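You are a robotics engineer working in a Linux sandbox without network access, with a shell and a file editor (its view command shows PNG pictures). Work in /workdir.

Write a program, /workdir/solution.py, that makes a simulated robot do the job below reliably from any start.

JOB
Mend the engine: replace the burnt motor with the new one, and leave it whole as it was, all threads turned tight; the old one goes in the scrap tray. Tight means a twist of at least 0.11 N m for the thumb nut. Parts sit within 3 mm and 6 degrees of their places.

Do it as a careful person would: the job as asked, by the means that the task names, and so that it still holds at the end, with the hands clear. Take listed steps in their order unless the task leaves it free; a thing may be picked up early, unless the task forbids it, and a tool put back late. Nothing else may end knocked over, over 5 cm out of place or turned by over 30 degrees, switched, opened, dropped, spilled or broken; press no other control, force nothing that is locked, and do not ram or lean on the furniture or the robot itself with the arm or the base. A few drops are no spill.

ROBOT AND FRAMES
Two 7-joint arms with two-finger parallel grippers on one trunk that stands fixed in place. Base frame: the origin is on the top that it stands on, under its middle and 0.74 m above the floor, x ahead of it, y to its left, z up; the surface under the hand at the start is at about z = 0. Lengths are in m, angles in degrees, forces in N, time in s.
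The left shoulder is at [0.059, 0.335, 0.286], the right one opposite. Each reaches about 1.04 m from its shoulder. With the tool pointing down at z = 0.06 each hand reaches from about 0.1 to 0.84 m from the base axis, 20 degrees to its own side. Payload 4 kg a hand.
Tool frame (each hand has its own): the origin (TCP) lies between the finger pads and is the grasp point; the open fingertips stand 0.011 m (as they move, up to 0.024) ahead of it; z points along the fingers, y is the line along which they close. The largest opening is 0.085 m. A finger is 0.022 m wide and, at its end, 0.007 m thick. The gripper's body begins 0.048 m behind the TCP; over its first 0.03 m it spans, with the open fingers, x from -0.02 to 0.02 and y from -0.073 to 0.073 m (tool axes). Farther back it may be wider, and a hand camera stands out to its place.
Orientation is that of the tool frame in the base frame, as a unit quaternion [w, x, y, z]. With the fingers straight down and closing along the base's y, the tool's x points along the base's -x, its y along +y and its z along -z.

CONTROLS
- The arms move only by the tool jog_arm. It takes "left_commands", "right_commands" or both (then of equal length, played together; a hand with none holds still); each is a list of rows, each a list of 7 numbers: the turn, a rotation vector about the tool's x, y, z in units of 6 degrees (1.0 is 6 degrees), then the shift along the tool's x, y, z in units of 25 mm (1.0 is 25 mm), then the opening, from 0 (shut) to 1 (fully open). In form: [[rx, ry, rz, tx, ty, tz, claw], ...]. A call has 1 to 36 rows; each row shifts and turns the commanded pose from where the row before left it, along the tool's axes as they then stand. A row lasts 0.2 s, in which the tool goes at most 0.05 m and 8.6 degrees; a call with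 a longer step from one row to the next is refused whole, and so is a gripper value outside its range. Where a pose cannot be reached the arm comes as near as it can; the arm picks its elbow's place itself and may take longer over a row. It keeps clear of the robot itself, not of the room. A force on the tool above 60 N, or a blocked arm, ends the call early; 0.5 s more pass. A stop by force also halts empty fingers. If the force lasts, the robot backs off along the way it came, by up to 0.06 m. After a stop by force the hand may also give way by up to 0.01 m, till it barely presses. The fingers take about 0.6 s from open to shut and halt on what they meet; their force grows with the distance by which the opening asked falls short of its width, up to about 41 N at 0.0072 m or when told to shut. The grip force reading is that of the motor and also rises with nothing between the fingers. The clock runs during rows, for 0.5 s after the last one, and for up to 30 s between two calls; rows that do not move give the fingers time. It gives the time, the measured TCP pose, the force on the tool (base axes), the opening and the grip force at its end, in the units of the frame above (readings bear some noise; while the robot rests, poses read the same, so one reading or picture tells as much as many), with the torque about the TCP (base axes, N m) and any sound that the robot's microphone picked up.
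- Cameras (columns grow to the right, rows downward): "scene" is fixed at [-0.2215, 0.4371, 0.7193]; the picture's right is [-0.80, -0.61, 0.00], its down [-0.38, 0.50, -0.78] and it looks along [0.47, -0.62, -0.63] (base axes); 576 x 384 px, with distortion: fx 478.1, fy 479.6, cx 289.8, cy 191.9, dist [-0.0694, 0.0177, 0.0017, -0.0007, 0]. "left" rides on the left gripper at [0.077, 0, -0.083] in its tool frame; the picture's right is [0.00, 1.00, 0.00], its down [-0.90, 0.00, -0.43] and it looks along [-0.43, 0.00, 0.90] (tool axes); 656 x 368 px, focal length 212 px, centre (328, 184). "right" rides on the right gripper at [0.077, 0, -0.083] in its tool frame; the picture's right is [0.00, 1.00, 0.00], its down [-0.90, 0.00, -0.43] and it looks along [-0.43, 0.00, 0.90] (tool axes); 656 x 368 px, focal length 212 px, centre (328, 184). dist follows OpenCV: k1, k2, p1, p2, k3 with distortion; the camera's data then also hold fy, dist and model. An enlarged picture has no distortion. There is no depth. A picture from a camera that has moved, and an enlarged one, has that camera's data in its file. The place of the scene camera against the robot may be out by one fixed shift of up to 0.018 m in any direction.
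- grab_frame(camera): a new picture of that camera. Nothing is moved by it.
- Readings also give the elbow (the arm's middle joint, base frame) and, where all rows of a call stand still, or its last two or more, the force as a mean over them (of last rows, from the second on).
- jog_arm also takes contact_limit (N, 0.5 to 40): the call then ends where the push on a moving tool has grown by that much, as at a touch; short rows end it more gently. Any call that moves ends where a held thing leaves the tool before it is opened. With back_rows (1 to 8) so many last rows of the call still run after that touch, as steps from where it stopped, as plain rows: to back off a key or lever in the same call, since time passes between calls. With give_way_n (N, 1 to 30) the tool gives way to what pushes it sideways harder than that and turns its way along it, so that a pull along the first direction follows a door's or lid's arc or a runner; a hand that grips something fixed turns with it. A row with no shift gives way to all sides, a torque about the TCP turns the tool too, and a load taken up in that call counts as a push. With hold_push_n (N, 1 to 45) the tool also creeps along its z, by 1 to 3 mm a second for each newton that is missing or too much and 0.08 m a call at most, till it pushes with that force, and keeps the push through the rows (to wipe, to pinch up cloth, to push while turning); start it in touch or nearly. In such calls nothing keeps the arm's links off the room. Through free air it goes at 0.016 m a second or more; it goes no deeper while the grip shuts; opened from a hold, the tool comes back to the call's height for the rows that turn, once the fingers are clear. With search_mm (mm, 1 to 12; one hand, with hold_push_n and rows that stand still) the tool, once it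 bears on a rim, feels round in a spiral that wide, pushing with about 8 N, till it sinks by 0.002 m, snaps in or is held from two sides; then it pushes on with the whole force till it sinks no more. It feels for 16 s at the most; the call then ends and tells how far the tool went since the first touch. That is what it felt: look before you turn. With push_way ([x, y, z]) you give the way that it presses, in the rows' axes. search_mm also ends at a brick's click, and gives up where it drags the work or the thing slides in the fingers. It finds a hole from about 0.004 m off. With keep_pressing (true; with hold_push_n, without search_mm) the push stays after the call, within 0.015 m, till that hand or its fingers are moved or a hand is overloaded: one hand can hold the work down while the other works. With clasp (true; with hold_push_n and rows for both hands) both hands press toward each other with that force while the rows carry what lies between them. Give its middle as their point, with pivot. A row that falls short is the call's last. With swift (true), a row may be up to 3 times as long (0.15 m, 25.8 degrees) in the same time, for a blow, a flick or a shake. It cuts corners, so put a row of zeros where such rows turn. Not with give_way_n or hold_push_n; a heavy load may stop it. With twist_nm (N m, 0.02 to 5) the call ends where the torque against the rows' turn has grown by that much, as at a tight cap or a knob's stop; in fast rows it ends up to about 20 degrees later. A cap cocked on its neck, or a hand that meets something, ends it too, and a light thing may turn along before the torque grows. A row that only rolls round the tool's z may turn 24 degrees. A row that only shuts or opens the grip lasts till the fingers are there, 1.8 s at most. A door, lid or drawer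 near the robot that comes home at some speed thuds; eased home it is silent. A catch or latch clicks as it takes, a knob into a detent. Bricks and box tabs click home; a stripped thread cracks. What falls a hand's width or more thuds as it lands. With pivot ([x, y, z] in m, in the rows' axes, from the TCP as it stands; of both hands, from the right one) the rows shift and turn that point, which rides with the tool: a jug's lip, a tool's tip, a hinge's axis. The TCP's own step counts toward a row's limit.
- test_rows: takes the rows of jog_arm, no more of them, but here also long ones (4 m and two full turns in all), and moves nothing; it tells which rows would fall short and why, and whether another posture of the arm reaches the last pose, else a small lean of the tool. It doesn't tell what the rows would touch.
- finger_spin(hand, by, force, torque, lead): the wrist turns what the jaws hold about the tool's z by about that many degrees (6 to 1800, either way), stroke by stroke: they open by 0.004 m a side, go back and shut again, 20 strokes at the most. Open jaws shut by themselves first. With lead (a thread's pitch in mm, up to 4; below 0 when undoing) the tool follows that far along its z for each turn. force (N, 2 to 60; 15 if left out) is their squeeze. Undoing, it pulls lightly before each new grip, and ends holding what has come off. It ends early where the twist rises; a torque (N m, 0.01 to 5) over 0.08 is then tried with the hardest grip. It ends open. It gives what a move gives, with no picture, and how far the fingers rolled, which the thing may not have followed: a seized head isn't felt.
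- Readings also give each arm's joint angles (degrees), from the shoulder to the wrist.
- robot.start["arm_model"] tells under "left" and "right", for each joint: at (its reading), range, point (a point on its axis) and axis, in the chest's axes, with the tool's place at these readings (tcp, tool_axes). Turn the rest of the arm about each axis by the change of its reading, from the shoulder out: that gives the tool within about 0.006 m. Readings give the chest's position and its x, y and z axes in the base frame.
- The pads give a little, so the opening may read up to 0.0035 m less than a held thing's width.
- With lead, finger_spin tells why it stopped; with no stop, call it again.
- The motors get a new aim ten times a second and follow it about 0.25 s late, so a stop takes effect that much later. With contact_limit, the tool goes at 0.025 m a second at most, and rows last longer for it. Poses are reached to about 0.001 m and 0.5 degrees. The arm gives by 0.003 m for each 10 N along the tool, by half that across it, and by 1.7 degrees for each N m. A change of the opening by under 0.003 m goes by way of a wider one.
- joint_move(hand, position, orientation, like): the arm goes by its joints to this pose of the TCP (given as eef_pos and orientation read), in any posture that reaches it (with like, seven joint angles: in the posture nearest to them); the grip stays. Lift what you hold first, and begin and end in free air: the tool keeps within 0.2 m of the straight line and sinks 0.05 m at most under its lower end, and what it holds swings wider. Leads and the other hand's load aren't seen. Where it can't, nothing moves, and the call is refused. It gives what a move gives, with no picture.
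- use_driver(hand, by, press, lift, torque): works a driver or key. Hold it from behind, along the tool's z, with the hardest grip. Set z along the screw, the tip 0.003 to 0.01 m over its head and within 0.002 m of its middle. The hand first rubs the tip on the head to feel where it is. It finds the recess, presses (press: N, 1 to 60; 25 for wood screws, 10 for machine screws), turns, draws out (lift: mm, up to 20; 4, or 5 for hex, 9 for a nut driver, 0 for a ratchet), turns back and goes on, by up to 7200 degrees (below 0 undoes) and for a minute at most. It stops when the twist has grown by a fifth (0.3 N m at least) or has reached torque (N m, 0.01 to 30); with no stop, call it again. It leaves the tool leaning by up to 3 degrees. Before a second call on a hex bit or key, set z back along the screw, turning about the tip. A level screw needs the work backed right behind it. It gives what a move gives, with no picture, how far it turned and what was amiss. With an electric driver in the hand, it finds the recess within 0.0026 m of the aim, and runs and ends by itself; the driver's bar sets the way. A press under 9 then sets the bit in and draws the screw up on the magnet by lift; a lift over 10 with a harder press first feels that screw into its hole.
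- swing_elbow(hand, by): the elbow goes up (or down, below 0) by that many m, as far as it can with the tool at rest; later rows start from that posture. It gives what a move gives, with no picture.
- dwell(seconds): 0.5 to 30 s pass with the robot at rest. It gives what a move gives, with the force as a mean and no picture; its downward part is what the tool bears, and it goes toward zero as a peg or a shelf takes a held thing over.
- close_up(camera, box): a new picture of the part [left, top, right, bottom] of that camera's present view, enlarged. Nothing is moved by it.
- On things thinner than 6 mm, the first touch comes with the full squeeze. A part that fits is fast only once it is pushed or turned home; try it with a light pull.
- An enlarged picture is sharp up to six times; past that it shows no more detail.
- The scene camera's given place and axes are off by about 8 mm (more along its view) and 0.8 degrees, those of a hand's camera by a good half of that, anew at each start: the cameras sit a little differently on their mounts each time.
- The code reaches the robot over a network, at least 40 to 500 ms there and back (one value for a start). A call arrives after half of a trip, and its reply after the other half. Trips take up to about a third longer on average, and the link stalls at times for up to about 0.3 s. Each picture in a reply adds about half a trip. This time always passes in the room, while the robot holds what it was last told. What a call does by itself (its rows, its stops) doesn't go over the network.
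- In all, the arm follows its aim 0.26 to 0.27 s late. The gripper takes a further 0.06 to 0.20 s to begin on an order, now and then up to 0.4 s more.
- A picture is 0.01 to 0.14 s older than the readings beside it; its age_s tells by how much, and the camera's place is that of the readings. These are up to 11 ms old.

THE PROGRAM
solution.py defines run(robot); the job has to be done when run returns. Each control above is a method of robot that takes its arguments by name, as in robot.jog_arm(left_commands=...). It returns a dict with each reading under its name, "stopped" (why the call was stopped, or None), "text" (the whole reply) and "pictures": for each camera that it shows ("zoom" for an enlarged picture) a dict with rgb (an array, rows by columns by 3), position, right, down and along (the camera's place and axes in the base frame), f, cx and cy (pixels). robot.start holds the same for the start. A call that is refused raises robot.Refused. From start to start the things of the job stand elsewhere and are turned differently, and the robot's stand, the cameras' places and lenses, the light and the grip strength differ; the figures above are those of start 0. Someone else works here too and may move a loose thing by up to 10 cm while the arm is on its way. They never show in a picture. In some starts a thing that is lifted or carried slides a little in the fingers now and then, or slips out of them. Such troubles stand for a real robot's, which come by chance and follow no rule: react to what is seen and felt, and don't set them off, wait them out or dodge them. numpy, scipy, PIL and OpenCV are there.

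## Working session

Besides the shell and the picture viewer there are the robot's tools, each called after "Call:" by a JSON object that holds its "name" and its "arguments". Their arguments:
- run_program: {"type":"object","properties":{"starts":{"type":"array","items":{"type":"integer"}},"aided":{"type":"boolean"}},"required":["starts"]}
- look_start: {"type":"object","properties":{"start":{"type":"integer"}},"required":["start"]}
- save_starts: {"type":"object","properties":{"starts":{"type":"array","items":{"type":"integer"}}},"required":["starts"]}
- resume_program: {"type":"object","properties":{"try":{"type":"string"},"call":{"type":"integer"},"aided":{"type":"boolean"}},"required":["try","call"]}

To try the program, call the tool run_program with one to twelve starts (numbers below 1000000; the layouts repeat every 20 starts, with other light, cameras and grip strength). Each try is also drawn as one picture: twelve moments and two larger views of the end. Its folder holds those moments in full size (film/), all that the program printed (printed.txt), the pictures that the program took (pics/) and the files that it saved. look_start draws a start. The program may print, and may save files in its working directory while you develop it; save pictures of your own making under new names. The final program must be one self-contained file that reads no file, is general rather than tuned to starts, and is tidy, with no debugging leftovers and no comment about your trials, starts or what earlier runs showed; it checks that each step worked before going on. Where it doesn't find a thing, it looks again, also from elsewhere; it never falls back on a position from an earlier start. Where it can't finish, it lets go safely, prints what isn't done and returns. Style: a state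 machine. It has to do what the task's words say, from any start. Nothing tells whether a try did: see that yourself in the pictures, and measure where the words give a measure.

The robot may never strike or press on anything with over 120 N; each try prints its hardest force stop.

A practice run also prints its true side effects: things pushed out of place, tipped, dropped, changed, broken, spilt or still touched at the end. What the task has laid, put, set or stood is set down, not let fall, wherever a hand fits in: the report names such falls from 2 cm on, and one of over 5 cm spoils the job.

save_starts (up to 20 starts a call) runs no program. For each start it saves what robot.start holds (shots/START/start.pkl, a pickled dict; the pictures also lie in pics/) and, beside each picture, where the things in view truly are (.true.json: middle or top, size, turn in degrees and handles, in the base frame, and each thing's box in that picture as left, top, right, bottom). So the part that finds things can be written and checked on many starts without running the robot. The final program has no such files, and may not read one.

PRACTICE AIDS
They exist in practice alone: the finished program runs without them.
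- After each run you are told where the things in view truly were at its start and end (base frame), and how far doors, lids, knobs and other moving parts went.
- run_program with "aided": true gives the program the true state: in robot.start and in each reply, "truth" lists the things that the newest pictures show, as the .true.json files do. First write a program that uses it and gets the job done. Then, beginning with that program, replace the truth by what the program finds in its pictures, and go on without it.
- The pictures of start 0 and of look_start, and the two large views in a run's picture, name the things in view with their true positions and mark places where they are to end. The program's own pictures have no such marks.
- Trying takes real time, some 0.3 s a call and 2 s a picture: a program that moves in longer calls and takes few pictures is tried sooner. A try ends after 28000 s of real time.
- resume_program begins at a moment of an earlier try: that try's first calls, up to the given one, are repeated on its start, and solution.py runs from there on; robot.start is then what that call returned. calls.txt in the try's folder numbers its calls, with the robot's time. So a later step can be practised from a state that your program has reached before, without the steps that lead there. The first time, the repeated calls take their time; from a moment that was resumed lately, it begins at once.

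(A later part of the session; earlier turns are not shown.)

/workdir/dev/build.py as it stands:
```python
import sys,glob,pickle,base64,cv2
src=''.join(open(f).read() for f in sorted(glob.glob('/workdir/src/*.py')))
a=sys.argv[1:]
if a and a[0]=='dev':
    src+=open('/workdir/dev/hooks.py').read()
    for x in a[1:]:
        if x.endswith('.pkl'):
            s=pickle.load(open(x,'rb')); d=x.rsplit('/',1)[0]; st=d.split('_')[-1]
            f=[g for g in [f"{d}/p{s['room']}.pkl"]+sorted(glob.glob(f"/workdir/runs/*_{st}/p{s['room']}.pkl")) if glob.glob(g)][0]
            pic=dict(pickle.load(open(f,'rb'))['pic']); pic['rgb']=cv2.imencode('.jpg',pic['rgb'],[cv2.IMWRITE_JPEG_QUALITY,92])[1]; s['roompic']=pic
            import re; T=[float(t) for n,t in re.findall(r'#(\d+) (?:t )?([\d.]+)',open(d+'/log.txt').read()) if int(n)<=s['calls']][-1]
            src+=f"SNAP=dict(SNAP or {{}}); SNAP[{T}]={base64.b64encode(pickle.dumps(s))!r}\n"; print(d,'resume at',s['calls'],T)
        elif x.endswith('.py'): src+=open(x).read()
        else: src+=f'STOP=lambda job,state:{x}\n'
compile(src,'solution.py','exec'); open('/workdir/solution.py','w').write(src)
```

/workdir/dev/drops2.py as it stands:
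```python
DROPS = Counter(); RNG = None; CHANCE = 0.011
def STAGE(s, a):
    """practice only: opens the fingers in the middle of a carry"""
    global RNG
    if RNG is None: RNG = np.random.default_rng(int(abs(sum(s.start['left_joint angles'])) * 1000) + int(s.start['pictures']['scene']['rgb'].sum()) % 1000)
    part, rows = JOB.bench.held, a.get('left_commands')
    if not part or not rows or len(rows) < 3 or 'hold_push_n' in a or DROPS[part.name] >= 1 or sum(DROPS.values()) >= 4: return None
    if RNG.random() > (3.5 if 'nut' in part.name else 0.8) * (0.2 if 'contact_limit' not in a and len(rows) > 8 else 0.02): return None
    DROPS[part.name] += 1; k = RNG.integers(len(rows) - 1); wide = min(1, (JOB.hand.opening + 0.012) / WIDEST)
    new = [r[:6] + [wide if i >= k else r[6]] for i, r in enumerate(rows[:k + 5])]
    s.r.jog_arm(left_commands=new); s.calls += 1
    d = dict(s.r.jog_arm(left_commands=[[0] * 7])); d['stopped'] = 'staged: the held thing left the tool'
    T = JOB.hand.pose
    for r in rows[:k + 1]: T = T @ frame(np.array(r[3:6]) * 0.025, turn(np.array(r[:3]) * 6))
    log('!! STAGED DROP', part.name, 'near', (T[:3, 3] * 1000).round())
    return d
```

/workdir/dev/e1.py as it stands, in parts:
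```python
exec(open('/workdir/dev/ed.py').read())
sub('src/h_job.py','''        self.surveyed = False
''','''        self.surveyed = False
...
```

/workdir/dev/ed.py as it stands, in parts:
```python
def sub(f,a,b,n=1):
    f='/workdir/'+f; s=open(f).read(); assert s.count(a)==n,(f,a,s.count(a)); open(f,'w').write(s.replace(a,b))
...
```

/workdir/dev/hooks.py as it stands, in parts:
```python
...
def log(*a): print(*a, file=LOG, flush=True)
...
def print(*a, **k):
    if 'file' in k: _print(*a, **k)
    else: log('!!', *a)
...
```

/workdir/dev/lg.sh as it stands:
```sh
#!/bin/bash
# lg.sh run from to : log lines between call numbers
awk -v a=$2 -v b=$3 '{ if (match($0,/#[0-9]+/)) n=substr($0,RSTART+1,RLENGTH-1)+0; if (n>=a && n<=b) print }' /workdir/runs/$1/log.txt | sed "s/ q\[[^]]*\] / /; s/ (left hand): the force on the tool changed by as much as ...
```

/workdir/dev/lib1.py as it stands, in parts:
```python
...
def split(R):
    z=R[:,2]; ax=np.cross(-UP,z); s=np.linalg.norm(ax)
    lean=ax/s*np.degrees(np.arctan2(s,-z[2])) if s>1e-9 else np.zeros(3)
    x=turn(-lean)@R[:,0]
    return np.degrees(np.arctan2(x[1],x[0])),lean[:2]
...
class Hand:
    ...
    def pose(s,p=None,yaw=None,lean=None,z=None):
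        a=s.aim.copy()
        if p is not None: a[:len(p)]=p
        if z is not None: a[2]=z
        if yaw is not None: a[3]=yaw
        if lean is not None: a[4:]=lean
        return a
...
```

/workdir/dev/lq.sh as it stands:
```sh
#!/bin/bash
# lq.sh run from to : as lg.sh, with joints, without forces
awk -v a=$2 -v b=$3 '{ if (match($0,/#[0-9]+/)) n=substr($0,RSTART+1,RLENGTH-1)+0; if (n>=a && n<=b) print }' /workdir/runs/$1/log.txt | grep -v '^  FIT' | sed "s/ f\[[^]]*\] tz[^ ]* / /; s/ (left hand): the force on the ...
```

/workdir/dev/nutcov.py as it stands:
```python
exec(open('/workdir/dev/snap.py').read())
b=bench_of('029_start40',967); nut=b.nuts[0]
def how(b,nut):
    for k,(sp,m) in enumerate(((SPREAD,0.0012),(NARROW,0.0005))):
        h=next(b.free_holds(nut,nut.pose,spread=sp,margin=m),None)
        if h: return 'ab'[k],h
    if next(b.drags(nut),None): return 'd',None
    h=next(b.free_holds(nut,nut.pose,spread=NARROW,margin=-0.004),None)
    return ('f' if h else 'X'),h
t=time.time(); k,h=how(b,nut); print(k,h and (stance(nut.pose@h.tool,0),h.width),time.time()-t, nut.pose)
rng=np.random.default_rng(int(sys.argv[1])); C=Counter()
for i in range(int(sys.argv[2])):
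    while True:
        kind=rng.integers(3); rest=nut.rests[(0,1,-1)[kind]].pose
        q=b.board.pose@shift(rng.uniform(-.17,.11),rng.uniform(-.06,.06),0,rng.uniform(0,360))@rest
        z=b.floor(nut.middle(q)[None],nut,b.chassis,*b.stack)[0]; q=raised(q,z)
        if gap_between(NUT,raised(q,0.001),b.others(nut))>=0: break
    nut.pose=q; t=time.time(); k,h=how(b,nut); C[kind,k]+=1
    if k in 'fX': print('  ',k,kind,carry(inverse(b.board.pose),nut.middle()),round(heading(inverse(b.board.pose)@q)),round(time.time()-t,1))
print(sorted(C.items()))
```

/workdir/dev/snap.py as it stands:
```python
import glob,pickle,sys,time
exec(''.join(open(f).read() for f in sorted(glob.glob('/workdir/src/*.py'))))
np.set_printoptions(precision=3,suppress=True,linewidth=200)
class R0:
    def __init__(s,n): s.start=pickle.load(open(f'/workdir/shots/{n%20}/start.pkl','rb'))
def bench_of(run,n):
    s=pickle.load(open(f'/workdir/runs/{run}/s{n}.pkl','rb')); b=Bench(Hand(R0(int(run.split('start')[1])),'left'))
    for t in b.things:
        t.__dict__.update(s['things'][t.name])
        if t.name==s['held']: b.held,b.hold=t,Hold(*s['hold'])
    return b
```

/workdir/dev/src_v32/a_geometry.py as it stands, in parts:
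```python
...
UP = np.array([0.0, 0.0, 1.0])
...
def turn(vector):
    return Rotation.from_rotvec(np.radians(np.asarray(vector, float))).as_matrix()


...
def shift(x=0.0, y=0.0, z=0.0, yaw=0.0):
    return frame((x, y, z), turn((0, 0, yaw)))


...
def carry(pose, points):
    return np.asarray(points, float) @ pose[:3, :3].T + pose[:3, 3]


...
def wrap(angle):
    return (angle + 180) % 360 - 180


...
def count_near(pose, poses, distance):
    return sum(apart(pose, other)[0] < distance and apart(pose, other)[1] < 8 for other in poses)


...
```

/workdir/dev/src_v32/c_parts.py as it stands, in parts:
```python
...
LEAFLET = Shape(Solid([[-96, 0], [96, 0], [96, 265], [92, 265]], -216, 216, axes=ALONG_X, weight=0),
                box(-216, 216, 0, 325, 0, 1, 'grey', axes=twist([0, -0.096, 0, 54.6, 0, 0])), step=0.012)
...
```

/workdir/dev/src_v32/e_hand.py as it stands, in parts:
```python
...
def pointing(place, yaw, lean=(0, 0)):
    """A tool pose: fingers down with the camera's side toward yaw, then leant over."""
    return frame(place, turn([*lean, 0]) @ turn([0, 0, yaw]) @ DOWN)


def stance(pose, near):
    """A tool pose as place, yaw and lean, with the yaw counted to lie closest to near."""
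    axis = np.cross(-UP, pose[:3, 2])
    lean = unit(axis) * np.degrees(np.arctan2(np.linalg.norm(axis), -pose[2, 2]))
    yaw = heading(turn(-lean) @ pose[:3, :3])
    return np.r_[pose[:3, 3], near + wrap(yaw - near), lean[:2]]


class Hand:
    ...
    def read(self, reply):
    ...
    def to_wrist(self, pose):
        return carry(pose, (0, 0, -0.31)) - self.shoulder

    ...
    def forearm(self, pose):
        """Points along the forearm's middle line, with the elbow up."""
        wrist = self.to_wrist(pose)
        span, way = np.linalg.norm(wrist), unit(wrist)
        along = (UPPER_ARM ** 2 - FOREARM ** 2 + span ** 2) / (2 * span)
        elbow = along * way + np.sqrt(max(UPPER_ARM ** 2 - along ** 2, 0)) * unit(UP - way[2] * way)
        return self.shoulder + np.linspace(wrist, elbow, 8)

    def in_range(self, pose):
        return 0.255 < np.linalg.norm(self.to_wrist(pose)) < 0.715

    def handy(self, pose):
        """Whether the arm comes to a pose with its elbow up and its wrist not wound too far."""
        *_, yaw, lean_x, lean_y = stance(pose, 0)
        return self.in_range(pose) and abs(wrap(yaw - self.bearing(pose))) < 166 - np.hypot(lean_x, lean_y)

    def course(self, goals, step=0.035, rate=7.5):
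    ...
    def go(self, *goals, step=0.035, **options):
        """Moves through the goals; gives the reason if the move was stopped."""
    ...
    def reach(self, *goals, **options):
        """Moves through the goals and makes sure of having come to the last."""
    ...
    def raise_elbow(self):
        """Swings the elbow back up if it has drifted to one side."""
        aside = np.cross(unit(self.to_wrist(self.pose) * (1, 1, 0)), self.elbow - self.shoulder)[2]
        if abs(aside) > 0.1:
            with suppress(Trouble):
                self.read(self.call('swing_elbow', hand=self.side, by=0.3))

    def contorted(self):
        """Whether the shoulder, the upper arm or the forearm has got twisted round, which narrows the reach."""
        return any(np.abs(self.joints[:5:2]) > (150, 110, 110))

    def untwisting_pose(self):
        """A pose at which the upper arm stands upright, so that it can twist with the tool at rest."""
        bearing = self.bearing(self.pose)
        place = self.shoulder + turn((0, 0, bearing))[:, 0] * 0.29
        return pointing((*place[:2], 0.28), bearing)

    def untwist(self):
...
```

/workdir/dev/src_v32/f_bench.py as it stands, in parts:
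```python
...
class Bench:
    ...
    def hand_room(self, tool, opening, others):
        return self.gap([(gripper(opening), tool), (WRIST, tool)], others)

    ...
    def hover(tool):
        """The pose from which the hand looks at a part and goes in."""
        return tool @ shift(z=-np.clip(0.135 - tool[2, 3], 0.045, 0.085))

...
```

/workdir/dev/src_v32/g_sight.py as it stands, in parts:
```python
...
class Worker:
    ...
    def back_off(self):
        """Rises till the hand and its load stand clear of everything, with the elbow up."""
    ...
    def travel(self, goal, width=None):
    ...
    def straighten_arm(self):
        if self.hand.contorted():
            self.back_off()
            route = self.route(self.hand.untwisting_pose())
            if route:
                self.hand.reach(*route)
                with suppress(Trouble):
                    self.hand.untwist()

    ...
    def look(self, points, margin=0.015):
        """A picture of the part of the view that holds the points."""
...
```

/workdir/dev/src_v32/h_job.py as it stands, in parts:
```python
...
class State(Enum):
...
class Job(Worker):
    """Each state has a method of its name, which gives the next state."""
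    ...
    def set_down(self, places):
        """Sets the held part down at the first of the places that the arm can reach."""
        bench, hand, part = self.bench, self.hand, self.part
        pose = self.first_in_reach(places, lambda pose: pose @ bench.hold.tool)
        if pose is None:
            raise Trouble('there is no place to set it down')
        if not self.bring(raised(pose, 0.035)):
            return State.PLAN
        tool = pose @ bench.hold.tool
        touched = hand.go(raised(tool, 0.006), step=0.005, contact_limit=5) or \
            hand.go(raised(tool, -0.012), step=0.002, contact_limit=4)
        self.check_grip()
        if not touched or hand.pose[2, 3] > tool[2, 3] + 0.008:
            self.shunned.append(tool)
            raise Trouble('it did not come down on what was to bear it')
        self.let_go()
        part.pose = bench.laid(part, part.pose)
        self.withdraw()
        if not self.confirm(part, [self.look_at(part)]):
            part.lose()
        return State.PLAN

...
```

```bash
cd /workdir && cat > dev/e10.py <<'E'
exec(open('/workdir/dev/ed.py').read())
sub('src/e_hand.py','''    def handy(self, pose):
        """Whether the arm comes to a pose with its elbow up and its wrist not wound too far."""
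        *_, yaw, lean_x, lean_y = stance(pose, 0)
        return self.in_range(pose) and abs(wrap(yaw - self.bearing(pose))) < 166 - np.hypot(lean_x, lean_y)
''','''    def bent_down(self, pose):
        """Whether the tool points below the forearm's line, so that the wrist need not flip over."""
        wrist, *_, elbow = self.forearm(pose)
        return np.cross(np.cross(UP, self.to_wrist(pose)), wrist - elbow) @ pose[:3, 2] > 0

    def handy(self, pose):
        """Whether the arm comes to a pose with its elbow up and its wrist neither flipped nor wound too far."""
        *_, yaw, lean_x, lean_y = stance(pose, 0)
        wound = abs(wrap(yaw - self.bearing(pose))) + np.hypot(lean_x, lean_y)
        return self.in_range(pose) and wound < 166 and self.bent_down(pose)
''')
sub('src/e_hand.py','''        """Whether the shoulder, the upper arm or the forearm has got twisted round, which narrows the reach."""
        return any(np.abs(self.joints[:5:2]) > (150, 110, 110))

    def untwisting_pose(self):
        """A pose at which the upper arm stands upright, so that it can twist with the tool at rest."""
        bearing = self.bearing(self.pose)
        place = self.shoulder + turn((0, 0, bearing))[:, 0] * 0.29
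        return pointing((*place[:2], 0.28), bearing)
''','''        """Whether the arm has got twisted round or its wrist flipped over, which narrows the reach."""
        return any(np.abs(self.joints[:5:2]) > (150, 110, 110)) or self.joints[5] < 0

    def untwisting_poses(self):
        """High poses at which the upper arm stands upright, so that it can twist with the tool at rest."""
        return [shift(*self.shoulder[:2], yaw=bearing) @ pointing((0.31, 0, 0.36), 0)
                for bearing in self.bearing(self.pose) + np.array([0, -30, 30, -60])]
''')
sub('src/g_sight.py','''        if self.hand.contorted():
            self.back_off()
            route = self.route(self.hand.untwisting_pose())
            if route:
''','''        for pose in self.hand.untwisting_poses():
            if not self.hand.contorted():
                return
            self.back_off()
            route = self.route(pose)
            if route:
''')
sub('src/h_job.py','''        if not touched or hand.pose[2, 3] > tool[2, 3] + 0.008:
''','''        leeway = 0.008 * (1 + count_near(tool, self.shunned, 0.03))
        if not touched or hand.pose[2, 3] > tool[2, 3] + leeway:
''')
E
python3 dev/e10.py
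cat > dev/flip.py <<'E'
def plan(self):
    if not self.surveyed: return State.SURVEY
    hand = self.hand
    cases = [((0.4746,0.3842,0.07),-30,(-26,-45)), ((0.4616,0.3899,0.07),-60,(-45,-27)), ((0.4387,0.3141,0.05),-151,(12,-22)), ((0.46,0.43,0.07),30,(20,-48)), ((0.45,0.36,0.07),-100,(0,-50))]
    for place, yaw, lean in cases:
        try:
            log('CASE', place, yaw, lean)
            self.travel(pointing((*place[:2], 0.12), yaw), 0.03)
            hand.go(pointing(place, yaw, lean)); hand.go(self.bench.hover(hand.pose))
            if lean[0] in (-26, 0): hand.raise_elbow(); hand.go(pointing((0.36, 0.36, 0.2), yaw))
            log('  before', hand.contorted(), hand.joints)
            self.straighten_arm()
            log('  after', hand.contorted(), hand.joints)
            self.travel(pointing((0.25, 0.1, 0.3), 0)); self.look(carry(self.bench.leaflet.pose, LEAFLET.points))
            log('  leaflet', [(t['centre'], t['yaw']) for t in ROBOT.truth if 'leaflet' in t['name']])
        except Trouble as t: log('!!', t)
    return State.DONE
Job.plan = plan
E
python3 dev/build.py dev dev/flip.py
(OMP_NUM_THREADS=1 python3 dev/fake.py 12 2>&1 | tail -8); (OMP_NUM_THREADS=1 timeout 400 python3 dev/nutcov.py 1 80 | tail -12)
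```

```text
12 robot 718 cpu 16 pics 76 hits set() [] True FIN:new MEA:new PIC:new FIT:new MEA:new
```

Call:
{"name": "run_program", "arguments": {"starts": [303,315,321], "aided": true}}

```text
start 303: the program ran to its end; ended at 194 s after 96 calls; force stops 0; side effects: none; picture: runs/033_start303/film.png
truly, at the start (base frame, m): new motor middle [0.275, 0.119, 0.018], turned 138.0 degrees; engine body middle [0.18, 0.052, 0.085], turned -90.0 degrees; thumb nut middle [0.18, 0.067, 0.114], turned -90.0 degrees; thumb nut middle [0.18, -0.029, 0.114], turned -90.0 degrees; scrap tray inside top [0.18, -0.13, 0.013], turned -90.0 degrees; engine leaflet middle [0.423, 0.048, 0.133], turned -91.0 degrees; engine chassis middle [0.18, 0.05, 0.062], turned -90.0 degrees; scrap tray middle [0.18, -0.13, 0.019], turned -90.0 degrees; service board middle [0.18, 0.05, 0.011], turned -90.0 degrees
truly, at the end (base frame, m): new motor middle [0.249, 0.114, 0.022], turned 92.0 degrees; engine body middle [0.18, 0.052, 0.085], turned -90.0 degrees; thumb nut middle [0.18, 0.067, 0.114], turned -90.0 degrees; thumb nut middle [0.18, -0.029, 0.114], turned -90.0 degrees; scrap tray inside top [0.18, -0.13, 0.013], turned -90.0 degrees; engine leaflet middle [0.365, 0.066, 0.133], turned -88.0 degrees; engine chassis middle [0.18, 0.05, 0.062], turned -90.0 degrees; service board middle [0.18, 0.05, 0.011], turned -90.0 degrees; scrap tray middle [0.18, -0.13, 0.019], turned -90.0 degrees; blue plug middle [0.426, -0.509, 0.007], turned -90.0 degrees; blue plug middle [0.426, -0.455, 0.007], turned -90.0 degrees; purple plug middle [0.426, -0.561, 0.007], turned -90.0 degrees; blue lead middle [0.301, -0.482, 0.003]; purple plug middle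 [0.426, -0.615, 0.007], turned -90.0 degrees; purple lead middle [0.301, -0.588, 0.003]; green plug middle [0.426, -0.667, 0.007], turned -90.0 degrees

start 315: the program ran to its end; ended at 163 s after 77 calls; force stops 0; side effects: none; picture: runs/033_start315/film.png
truly, at the start (base frame, m): new motor middle [0.123, 0.187, 0.022], turned 18.0 degrees; engine body middle [0.18, 0.002, 0.085], turned -90.0 degrees; thumb nut middle [0.18, 0.017, 0.114], turned -90.0 degrees; thumb nut middle [0.18, -0.079, 0.114], turned -90.0 degrees; scrap tray inside top [0.18, -0.18, 0.013], turned -90.0 degrees; engine leaflet middle [0.407, 0.021, 0.133], turned -97.0 degrees; scrap tray middle [0.18, -0.18, 0.019], turned -90.0 degrees; engine chassis middle [0.18, 0.0, 0.062], turned -90.0 degrees; service board middle [0.18, 0.0, 0.011], turned -90.0 degrees
truly, at the end (base frame, m): new motor middle [0.123, 0.187, 0.022], turned 18.0 degrees; engine body middle [0.18, 0.002, 0.085], turned -90.0 degrees; thumb nut middle [0.18, 0.017, 0.114], turned -90.0 degrees; thumb nut middle [0.18, -0.079, 0.114], turned -90.0 degrees; scrap tray inside top [0.18, -0.18, 0.013], turned -90.0 degrees; engine leaflet middle [0.401, 0.014, 0.133], turned -95.0 degrees; engine chassis middle [0.18, 0.0, 0.062], turned -90.0 degrees; service board middle [0.18, 0.0, 0.011], turned -90.0 degrees; blue plug middle [0.426, -0.505, 0.007], turned -90.0 degrees; blue plug middle [0.426, -0.559, 0.007], turned -90.0 degrees; blue lead middle [0.301, -0.532, 0.003]; purple plug middle [0.426, -0.611, 0.007], turned -90.0 degrees; scrap tray middle [0.18, -0.18, 0.019], turned -90.0 degrees; purple lead middle [0.301, -0.638, 0.003]; purple plug middle [0.426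, -0.665, 0.007], turned -90.0 degrees; green plug middle [0.426, -0.717, 0.007], turned -90.0 degrees

start 321: the program ran to its end; ended at 159 s after 82 calls; force stops 0; side effects: none; picture: runs/033_start321/film.png
truly, at the start (base frame, m): new motor middle [0.289, 0.201, 0.012], turned 94.0 degrees; engine body middle [0.18, 0.052, 0.085], turned -90.0 degrees; thumb nut middle [0.18, 0.067, 0.114], turned -90.0 degrees; thumb nut middle [0.18, -0.029, 0.114], turned -90.0 degrees; scrap tray inside top [0.18, -0.13, 0.013], turned -90.0 degrees; engine leaflet middle [0.44, -0.009, 0.133], turned -91.0 degrees; scrap tray middle [0.18, -0.13, 0.019], turned -90.0 degrees; engine chassis middle [0.18, 0.05, 0.062], turned -90.0 degrees; service board middle [0.18, 0.05, 0.011], turned -90.0 degrees
truly, at the end (base frame, m): new motor middle [0.289, 0.201, 0.012], turned 94.0 degrees; engine body middle [0.18, 0.052, 0.085], turned -90.0 degrees; thumb nut middle [0.18, 0.067, 0.114], turned -90.0 degrees; thumb nut middle [0.18, -0.029, 0.114], turned -90.0 degrees; scrap tray inside top [0.18, -0.13, 0.013], turned -90.0 degrees; engine chassis middle [0.18, 0.05, 0.062], turned -90.0 degrees; engine leaflet middle [0.44, -0.009, 0.133], turned -91.0 degrees; service board middle [0.18, 0.05, 0.011], turned -90.0 degrees; scrap tray middle [0.18, -0.13, 0.019], turned -90.0 degrees; blue plug middle [0.426, -0.509, 0.007], turned -90.0 degrees; blue plug middle [0.426, -0.455, 0.007], turned -90.0 degrees; purple plug middle [0.426, -0.561, 0.007], turned -90.0 degrees; blue lead middle [0.301, -0.482, 0.003]; purple plug middle [0.426, -0.615, 0.007], turned -90.0 degrees; purple lead middle [0.301, -0.588, 0.003]; green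 plug middle [0.426, -0.667, 0.007], turned -90.0 degrees
```

```bash
cd /workdir && for s in 303 315 321; do echo == $s; bash dev/lq.sh 033_start$s 20 200 150 | grep -v test_rows | sed -n '/CASE/,$p'; done | cut -c1-150 | head -150
```

```text
== 303
CASE (0.4616, 0.3899, 0.07) -60 (-45, -27)
 #49 94.6 l 15r w30 at [461.5 388.1 121. ] [-59.7 0. -0. ] o30.9 q[129, -42, 118, 111, 46, 56, 27] 
 #50 97.0 l 8r w30 at [462.2 391.1 70.3] [-60.3 -45.3 -27.2] o30.9 q[89, -84, 104, 120, 47, 35, 60] 
 #51 98.2 l 2r w30 at [434.1 433.4 106.7] [-60.3 -45.1 -27.2] o30.9 q[82, -83, 98, 118, 41, 45, 65] 
 before False [81.8, -82.6, 98.2, 117.7, 40.7, 44.7, 65.3]
 after False [81.8, -82.6, 98.2, 117.7, 40.7, 44.7, 65.3]
 #52 102.4 SWING [0.4342, 0.4332, 0.1069] [110.9, -45.8, 160.2, 116.7, -45.0, 52.0, 151.2] [0.1813, 0.6043, 0.5815] None
 #54 107.0 l 16r w30 at [250.8 103.1 301. ] [0.2 0.3 0. ] o30.9 q[120, 39, 118, 110, -34, 91, 3] 
 #55 108.0 l 1r w30 at [249. 99.9 301. ] [ 0.1 -0.6 -0. ] o30.9 q[121, 39, 118, 110, -34, 91, 3] 
 leaflet [([0.423, 0.048, 0.133], -91.0)]
CASE (0.4387, 0.3141, 0.05) -151 (12, -22)
 #57 111.3 SWING [0.2494, 0.0999, 0.3006] [159.0, 5.4, 117.7, 109.9, -5.5, 72.3, -39.7] [0.0225, 0.2994, 0.7031] None
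 #59 116.7 l 21r w30 at [441.2 312. 120.4] [-151.4 0.2 0.2] o30.9 q[145, -33, 131, 116, 34, 47, 118] 
 #60 117.7 l 1r w30 at [438.3 314. 120.8] [-150.8 -0.1 -0.3] o30.9 q[144, -32, 131, 116, 34, 46, 118] 
 #61 120.4 l 4r w30 at [439.1 315.7 49.7] [-151.2 11.8 -21.8] o30.9 q[175, -34, 158, 139, 113, 30, 30] 
 #62 121.8 l 3r w30 at [405.8 298. 128.8] [-151.2 11.8 -21.8] o30.9 q[163, -19, 138, 140, 77, 32, 60] 
 before True [163.1, -19.2, 138.1, 139.6, 76.9, 32.3, 59.9]
 #63 124.3 l 8r w30 {cl: 7} at [407.9 297.7 166.6] [-151.2 11.8 -21.9] o30.9 q[151, -13, 126, 136, 61, 35, 77] 
 #65 129.8 l 21r w30 at [347.1 213.7 358.5] [-22.1 0.1 0.1] o30.9 q[132, 4, 118, 99, -4, 84, 9] 
 #66 136.0 JOINT_MOVE [0.3473, 0.2132, 0.3583] [38.8, -0.8, 16.7, 97.9, 0.2, 82.9, 0.1] None
 after False [38.8, -0.8, 16.7, 97.9, 0.2, 82.9, 0.1]
 #68 138.2 l 5r w30 at [251.2 102.6 300.2] [0.2 0.2 0.5] o30.9 q[50, 0, 1, 108, 0, 72, -50] 
 leaflet [([0.386, 0.016, 0.133], -82.0)]
CASE (0.46, 0.43, 0.07) 30 (20, -48)
 #71 143.1 l 13r w30 at [461.2 426.1 123.8] [29.7 -0.2 -0.4] o30.9 q[4, 28, 25, 109, -17, 45, 1] 
 #72 144.8 l 1r w30 at [460.8 431.9 119.2] [30.3 0.1 0. ] o30.9 q[4, 29, 25, 109, -17, 45, 1] 
 #73 147.6 l 7r w30 at [458.6 429. 84.8] [ 30.1 13.9 -32.8] o30.9 q[-26, 33, -26, 145, -37, -38, 17] 
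 #74 150.1 l 2r w30 at [449.4 423.7 99.2] [ 29.9 13.7 -32.4] o30.9 q[-55, 66, -86, 145, -68, -83, 54] 
 before True [-54.7, 65.6, -85.5, 144.9, -68.0, -82.7, 54.4]
 #75 152.1 SWING [0.45, 0.4234, 0.0997] [-50.4, 46.5, -65.5, 144.9, -61.4, -58.6, 44.0] [0.2473, 0.5696, 0.5776] None
 #77 155.4 l 8r w30 at [368.2 366.3 356.6] [ 6.1 0.1 -0.5] o30.9 q[-72, 36, -109, 97, -146, -95, 136] 
 #78 156.4 l 1r w30 at [368.6 362.5 360.3] [ 6.2 -0.2 -0. ] o30.9 q[-71, 36, -109, 96, -147, -96, 136] 
 REFUSED joint_move it found no way there; nothing moved
 #80 158.8 SWING [0.3682, 0.3626, 0.3599] [-81.8, 12.1, -88.7, 95.4, -167.9, -84.6, 165.7] [0.0592, 0.412, 0.6999] None
 #82 160.9 l 5r w30 at [343. 206.6 363.3] [-23.9 0.2 -0. ] o30.9 q[-46, 27, -103, 95, -154, -91, 146] 
 #83 161.8 l 1r w30 at [343.9 203.6 359.3] [-23.8 -0.3 0.3] o30.9 q[-46, 27, -102, 96, -154, -91, 146] 
 #84 174.2 JOINT_MOVE [0.3436, 0.2035, 0.3593] [-0.6, 0.5, -23.9, 96.4, -0.3, 83.1, 0.7] None
 after False [-0.6, 0.5, -23.9, 96.4, -0.3, 83.1, 0.7]
 #86 176.4 l 5r w30 at [250.7 97.8 298.4] [0.3 0.5 0.1] o30.9 q[14, 2, -38, 107, 2, 72, -52] 
 leaflet [([0.386, 0.016, 0.133], -82.0)]
CASE (0.45, 0.36, 0.07) -100 (0, -50)
 #89 180.7 l 14r w30 at [450.2 360. 124.3] [-100.3 -0.7 -0. ] o30.9 q[-26, 29, -29, 112, 18, 44, 87] 
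 #90 181.7 l 1r w30 at [450. 359.6 118.5] [-99.7 0.3 -0. ] o30.9 q[-24, 29, -27, 112, 20, 43, 85] 
 #91 183.9 l 7r w30 at [450.7 361.1 87.4] [-100.1 0.3 -30.3] o30.9 q[4, 26, 15, 145, 28, -23, 79] 
 #92 186.1 l 2r w30 at [424.6 361.3 127.5] [-100.1 0.4 -30.2] o30.9 q[-39, 19, -37, 145, -38, -14, 146] 
 #93 189.1 l 5r w30 at [361.3 359.3 200.5] [-99.8 -0.4 -0.3] o30.9 q[29, 8, 40, 122, -7, 52, 114] 
 before False [28.9, 7.8, 39.6, 121.7, -6.7, 52.3, 114.4]
 after False [28.9, 7.8, 39.6, 121.7, -6.7, 52.3, 114.4]
 #95 193.3 l 14r w30 at [249.2 100.1 297.5] [ 0. 0.2 -0. ] o30.9 q[53, 0, 3, 108, 0, 72, -50] 
 leaflet [([0.365, 0.066, 0.133], -88.0)]
END 193.3
== 315
CASE (0.4616, 0.3899, 0.07) -60 (-45, -27)
 #40 77.8 l 14r w30 at [462.5 388. 120.3] [-60. -0. -0.3] o30.4 q[-5, 27, 4, 110, -3, 43, 71] 
 #41 79.8 l 7r w30 at [462.5 389. 70. ] [-60.2 -45.2 -26.8] o30.4 q[-72, 58, -40, 117, -36, 31, 138] 
 #42 81.6 l 2r w30 at [436.2 432.7 108.4] [-60.2 -45.2 -26.8] o30.4 q[-77, 51, -38, 115, -32, 43, 134] 
 before False [-77.1, 51.4, -38.1, 114.6, -31.8, 42.6, 134.5]
 after False [-77.1, 51.4, -38.1, 114.6, -31.8, 42.6, 134.5]
 #43 83.4 SWING [0.4363, 0.4327, 0.1086] [-59.1, 44.4, -10.7, 115.3, -52.1, 56.3, 154.1] [0.2074, 0.5842, 0.5888] None
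 #45 87.8 l 16r w30 at [249.8 100.2 300.7] [-0.2 -0. -0.2] o30.4 q[-56, -23, -78, 107, -23, 79, -17] 
 leaflet [([0.407, 0.021, 0.133], -97.0)]
CASE (0.4387, 0.3141, 0.05) -151 (12, -22)
 #47 90.6 SWING [0.2499, 0.1003, 0.3007] [-78.0, -1.7, -123.2, 106.8, -1.4, 72.1, -44.5] [0.0411, 0.3157, 0.7073] None
 #49 96.4 l 21r w30 at [437.7 315.7 120.1] [-151. 0.2 0.1] o30.4 q[-155, -28, -144, 114, -23, 45, 175] 
 #50 98.0 l 4r w30 at [438.3 313.6 50.3] [-150.9 12.2 -22. ] o30.4 q[-153, -33, -160, 138, -30, -11, 169] 
 #51 99.2 l 3r w30 at [407.1 295.9 126.4] [-150.9 11.8 -22. ] o30.4 q[-121, -22, -128, 137, -11, 9, 150] 
 before True [-121.3, -22.4, -127.9, 137.4, -11.4, 8.8, 150.1]
 #52 102.4 SWING [0.4075, 0.296, 0.1264] [-140.9, -17.4, -153.4, 137.8, 49.2, 12.3, 89.1] [0.1484, 0.2364, 0.6858] None
 #54 107.4 l 21r w30 at [346. 213.9 361.1] [-22.3 -0.2 0.2] o30.4 q[-121, -1, -139, 96, -1, 84, 5] 
 #55 114.5 JOINT_MOVE [0.3461, 0.2141, 0.3624] [-22.2, 0.8, -43.7, 95.8, 0.2, 83.6, 0.7] None
 after False [-22.2, 0.8, -43.7, 95.8, 0.2, 83.6, 0.7]
 #57 116.2 l 5r w30 at [248.9 99.4 298.4] [-0.2 0.3 -0. ] o30.4 q[-6, 3, -58, 107, 3, 72, -53] 
 leaflet [([0.401, 0.014, 0.133], -95.0)]
CASE (0.46, 0.43, 0.07) 30 (20, -48)
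 #60 119.6 l 13r w30 at [459.2 429.9 118.2] [30.4 -0.2 0.2] o30.4 q[-31, 31, -24, 108, 16, 45, -32] 
 #61 122.7 l 8r w30 at [460.6 430.1 86.6] [ 29.9 12.9 -31.5] o30.4 q[19, 32, 37, 145, 24, -28, -46] 
 #62 125.0 l 2r w30 at [435. 421. 126.8] [ 30.3 13. -31.5] o30.4 q[-46, 27, -51, 145, -60, -36, 39] 
 before True [-45.6, 27.4, -50.7, 145.1, -60.3, -36.0, 39.2]
 #63 125.9 SWING [0.4354, 0.4205, 0.1266] [-45.5, 27.4, -50.6, 145.1, -60.0, -35.9, 39.0] [0.1865, 0.4704, 0.6614] None
 #65 130.1 l 8r w30 at [367.1 364.4 360.7] [ 6.7 -0.1 -0. ] o30.4 q[-78, 24, -101, 96, -156, -89, 150] 
 #66 145.2 JOINT_MOVE [0.3667, 0.3645, 0.3604] [-17.7, -0.3, -11.0, 96.9, 0.0, 83.2, 0.0] None
 after False [-17.7, -0.3, -11.0, 96.9, 0.0, 83.2, 0.0]
 #68 148.5 l 9r w30 at [250.7 100. 302.1] [ 0.1 -0.3 -0. ] o30.4 q[8, 1, -42, 107, 0, 72, -50] 
 leaflet [([0.401, 0.014, 0.133], -95.0)]
CASE (0.45, 0.36, 0.07) -100 (0, -50)
 #71 152.9 l 14r w30 at [448.5 359.2 120.3] [-100. 0.3 0.2] o30.4 q[-29, 30, -34, 112, 24, 45, 81] 
 #72 156.0 l 7r w30 at [450.7 360.3 89.5] [-99.9 0.2 -30.3] o30.4 q[8, 26, 20, 145, 33, -23, 74] 
 #73 157.4 l 2r w30 at [428.1 360.8 128.5] [-99.9 0.2 -30.3] o30.4 q[-24, 16, -19, 145, -10, -11, 117] 
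 #74 159.2 l 5r w30 at [358.9 360.7 200.1] [-100.1 0.1 -0.2] o30.4 q[-9, 7, -4, 121, 1, 52, 106] 
 before False [-9.3, 7.1, -3.6, 121.0, 0.6, 51.6, 105.6]
 after False [-9.3, 7.1, -3.6, 121.0, 0.6, 51.6, 105.6]
 #76 162.7 l 14r w30 at [250.4 100.5 300.4] [-0.1 0.1 -0. ] o30.4 q[20, 1, -31, 107, 0, 72, -50] 
 leaflet [([0.401, 0.014, 0.133], -95.0)]
END 162.7
== 321
CASE (0.4746, 0.3842, 0.07) -30 (-26, -45)
 #31 53.7 SWING [0.4488, 0.4782, 0.2585] [-3.4, 17.8, 23.8, 95.7, -7.9, 68.1, 119.5] [0.1892, 0.3429, 0.6854] None
 #33 56.3 l 9r w30 at [475.5 383.6 120.7] [-30.1 0.3 0.4] o30.8 q[14, 31, 31, 108, -20, 47, 57] 
 #34 59.3 l 8r w30 at [475.9 382.8 67.9] [-30. -26.3 -45.5] o30.8 q[-85, 80, -68, 139, -33, -26, 120] 
 #35 60.4 l 2r w30 at [428.6 410.3 107.7] [-30. -26.2 -45.6] o30.8 q[-96, 68, -68, 141, -36, -12, 121] 
 #36 65.4 SWING [0.4292, 0.4099, 0.1078] [-78.4, 46.6, -35.7, 141.5, 72.9, -28.4, 11.4] [0.1172, 0.6265, 0.5749] None
 #37 68.2 l 8r w30 at [360.2 360.4 202. ] [-29.9 -0.2 0.1] o30.8 q[-67, 34, -88, 119, 37, 65, -8] 
 before False [-66.9, 33.6, -87.9, 118.8, 37.4, 65.2, -8.4]
 after False [-66.9, 33.6, -87.9, 118.8, 37.4, 65.2, -8.4]
 #38 71.9 SWING [0.3602, 0.3606, 0.2013] [-14.7, 7.7, -9.8, 120.1, 1.7, 52.4, 33.8] [0.1136, 0.3486, 0.702] None
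 #40 74.7 l 9r w30 at [250.3 98.9 300.7] [-0.1 -0.1 0. ] o30.8 q[14, 1, -36, 107, 1, 72, -51] 
 leaflet [([0.44, -0.009, 0.133], -91.0)]
CASE (0.4616, 0.3899, 0.07) -60 (-45, -27)
 #43 78.3 l 12r w30 at [459.7 390.9 119.4] [-60. 0.1 0.1] o30.8 q[-23, 29, -19, 110, 14, 44, 56] 
 #44 80.6 l 8r w30 at [463.1 390.6 70.8] [-60.1 -45. -27. ] o30.8 q[-80, 67, -56, 117, -4, 26, 107] 
 #45 81.7 l 2r w30 at [435.6 433.7 112. ] [-60. -44.9 -27.1] o30.8 q[-88, 62, -58, 114, -4, 37, 107] 
 before False [-88.1, 61.7, -58.2, 114.5, -3.8, 36.7, 107.0]
 after False [-88.1, 61.7, -58.2, 114.5, -3.8, 36.7, 107.0]
 #46 84.4 SWING [0.436, 0.4334, 0.1119] [-61.6, 44.3, -14.1, 115.4, -50.3, 54.7, 152.1] [0.1927, 0.5904, 0.5885] None
 #48 88.9 l 15r w30 at [249.5 99.8 296.9] [ 0.1 0.1 -0.2] o30.8 q[-57, -26, -76, 107, -25, 80, -14] 
 #49 89.7 l 1r w30 at [250.4 100.8 301.1] [ 0. -0.2 -0.1] o30.8 q[-57, -25, -76, 107, -25, 81, -13] 
 leaflet [([0.44, -0.009, 0.133], -91.0)]
CASE (0.4387, 0.3141, 0.05) -151 (12, -22)
 #51 91.7 SWING [0.2502, 0.1008, 0.3016] [-53.1, -8.9, -90.6, 106.4, -9.5, 73.7, -34.9] [0.0065, 0.279, 0.7013] None
 #53 96.9 l 21r w30 at [439.7 314.8 120.9] [-151.3 0.2 0.1] o30.8 q[-155, -28, -144, 114, -23, 45, 175] 
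 #54 98.6 l 4r w30 at [437.6 313.6 49.7] [-150.9 11.8 -21.8] o30.8 q[-154, -33, -161, 138, -30, -11, 170] 
 #55 99.9 l 3r w30 at [406.7 295.6 126.6] [-150.8 11.6 -21.7] o30.8 q[-121, -23, -127, 137, -16, 10, 154] 
 before True [-120.8, -22.6, -126.9, 137.2, -15.6, 9.5, 154.4]
 #56 103.1 SWING [0.407, 0.2957, 0.1263] [-141.5, -17.2, -153.9, 137.7, 47.7, 12.3, 90.8] [0.1484, 0.2388, 0.6884] None
 #58 108.2 l 21r w30 at [346.1 211.6 359.7] [-22.1 0.2 -0.3] o30.8 q[-120, -1, -138, 96, 0, 83, 4] 
 #59 115.3 JOINT_MOVE [0.3465, 0.2114, 0.36] [-17.2, 0.7, -39.8, 96.2, 0.7, 83.0, -0.4] None
 after False [-17.2, 0.7, -39.8, 96.2, 0.7, 83.0, -0.4]
 #61 117.1 l 5r w30 at [249.7 99.7 300.3] [ 0. 0. -0.2] o30.8 q[-2, 2, -54, 107, 2, 72, -52] 
 leaflet [([0.44, -0.009, 0.133], -91.0)]
CASE (0.46, 0.43, 0.07) 30 (20, -48)
 #64 121.0 l 13r w30 at [458.9 431.5 118.7] [30. 0. 0.4] o30.8 q[-30, 30, -22, 108, 16, 45, -31] 
 #65 123.9 l 7r w30 at [460.5 429.7 86.1] [ 30. 13.3 -32. ] o30.8 q[9, 30, 22, 145, 5, -27, -28] 
 #66 126.7 l 2r w30 at [434.6 420. 126.8] [ 30. 13.4 -31.6] o30.8 q[-58, 52, -84, 145, -74, -69, 54] 
 before True [-58.0, 52.1, -84.4, 144.9, -74.0, -69.2, 54.1]
 #67 127.6 SWING [0.4349, 0.42, 0.1269] [-57.8, 52.0, -84.2, 145.0, -73.9, -69.3, 53.9] [0.2241, 0.6112, 0.5488] None
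 #69 130.3 l 8r w30 at [366.6 362.3 359. ] [ 5.8 -0.2 -0.4] o30.8 q[-67, 41, -114, 96, -142, -100, 129] 
 #70 140.4 JOINT_MOVE [0.3664, 0.3628, 0.3586] [-13.2, -0.7, -6.5, 97.7, -0.3, 82.4, 0.9] None
 after False [-13.2, -0.7, -6.5, 97.7, -0.3, 82.4, 0.9]
 #72 143.2 l 9r w30 at [252. 99.7 301.8] [-0.1 -0.2 0.2] o30.8 q[12, 1, -38, 107, 1, 72, -50] 
 leaflet [([0.44, -0.009, 0.133], -91.0)]
CASE (0.45, 0.36, 0.07) -100 (0, -50)
 #75 147.0 l 14r w30 at [447.8 360.5 121.1] [-99.8 -0.1 0.2] o30.8 q[-26, 29, -30, 112, 20, 44, 85] 
 #76 149.4 l 7r w30 at [449.8 360.1 89. ] [-99.8 0.4 -30.3] o30.8 q[0, 25, 10, 145, 21, -21, 86] 
 #77 151.1 l 2r w30 at [427.2 360.3 128.2] [-99.8 0.4 -30.3] o30.8 q[-34, 18, -32, 145, -32, -13, 139] 
 #78 153.6 l 5r w30 at [359.2 360.8 201.1] [-99.9 0.1 -0.2] o30.8 q[17, 7, 25, 122, -4, 52, 111] 
 before False [16.7, 6.9, 25.4, 121.6, -3.7, 52.0, 110.7]
 after False [16.7, 6.9, 25.4, 121.6, -3.7, 52.0, 110.7]
 #80 157.4 l 14r w30 at [246.6 99.2 300.4] [0. 0.2 0.2] o30.8 q[49, 0, -1, 108, 0, 72, -51] 
 #81 158.3 l 1r w30 at [251.6 100.6 300.4] [-0.1 -0.3 -0.1] o30.8 q[49, 0, -1, 108, 0, 72, -50] 
```

```bash
cd /workdir && cat > dev/x3.py <<'E'
exec(open('/workdir/dev/snap.py').read())
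for run in ('033_start303','033_start315','033_start321'):
    n=int(sorted(glob.glob(f'/workdir/runs/{run}/s*.pkl'))[0].split('/s')[-1][:-4]); b=bench_of(run,n)
    L=[(LEAFLET,b.leaflet.pose)]
    print(run,[round(b.hand_room(t,0.03,L),3) for t in (pointing((0.4387,0.3141,0.12),-151),pointing((0.4387,0.3141,0.05),-151,(12,-22)),pointing((0.45,0.36,0.12),-100))])
E
python3 dev/x3.py; OMP_NUM_THREADS=1 timeout 500 python3 dev/nutcov.py 1 40 | tail -12
```

```text
033_start303 [np.float64(-0.006), np.float64(-0.019), np.float64(0.005)]
033_start315 [np.float64(0.017), np.float64(0.008), np.float64(0.023)]
033_start321 [0.03, np.float64(0.024), 0.03]
```

```bash
cd /workdir; (OMP_NUM_THREADS=1 timeout 280 python3 -u dev/nutcov.py 1 20 > dev/o1.txt 2>&1 &  sed 's#/workdir/dev/snap.py#/workdir/dev/snap_old.py#' dev/nutcov.py > dev/nutcov_old.py; sed 's#/workdir/src/#/workdir/dev/src_v32/#' dev/snap.py > dev/snap_old.py;  OMP_NUM_THREADS=1 timeout 280 python3 -u dev/nutcov_old.py 1 20 > dev/o2.txt 2>&1; wait); cat dev/o1.txt; echo; cat dev/o2.txt
```

```text
f (array([   0.223,    0.143,    0.038, -157.854,   -7.527,   18.516]), 0.0235) 61.276798725128174 [[ 0.791 -0.    -0.612  0.219]
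 [-0.612 -0.    -0.791  0.147]
 [-0.     1.    -0.     0.02 ]
 [ 0.     0.     0.     1.   ]]
   f 0 [-0.016 -0.057  0.017] -89 160.8

f (array([   0.223,    0.143,    0.038, -157.854,   -7.527,   18.516]), 0.0235) 58.2035710811615 [[ 0.791 -0.    -0.612  0.219]
 [-0.612 -0.    -0.791  0.147]
 [-0.     1.    -0.     0.02 ]
 [ 0.     0.     0.     1.   ]]
   f 0 [-0.016 -0.057  0.017] -89 159.3
```

```bash
cd /workdir && rm dev/nutcov_old.py dev/snap_old.py; cp -r src dev/src_v33 && python3 dev/build.py dev dev/drops2.py && awk 'length>120' src/*.py
```

```text
(no output)
```

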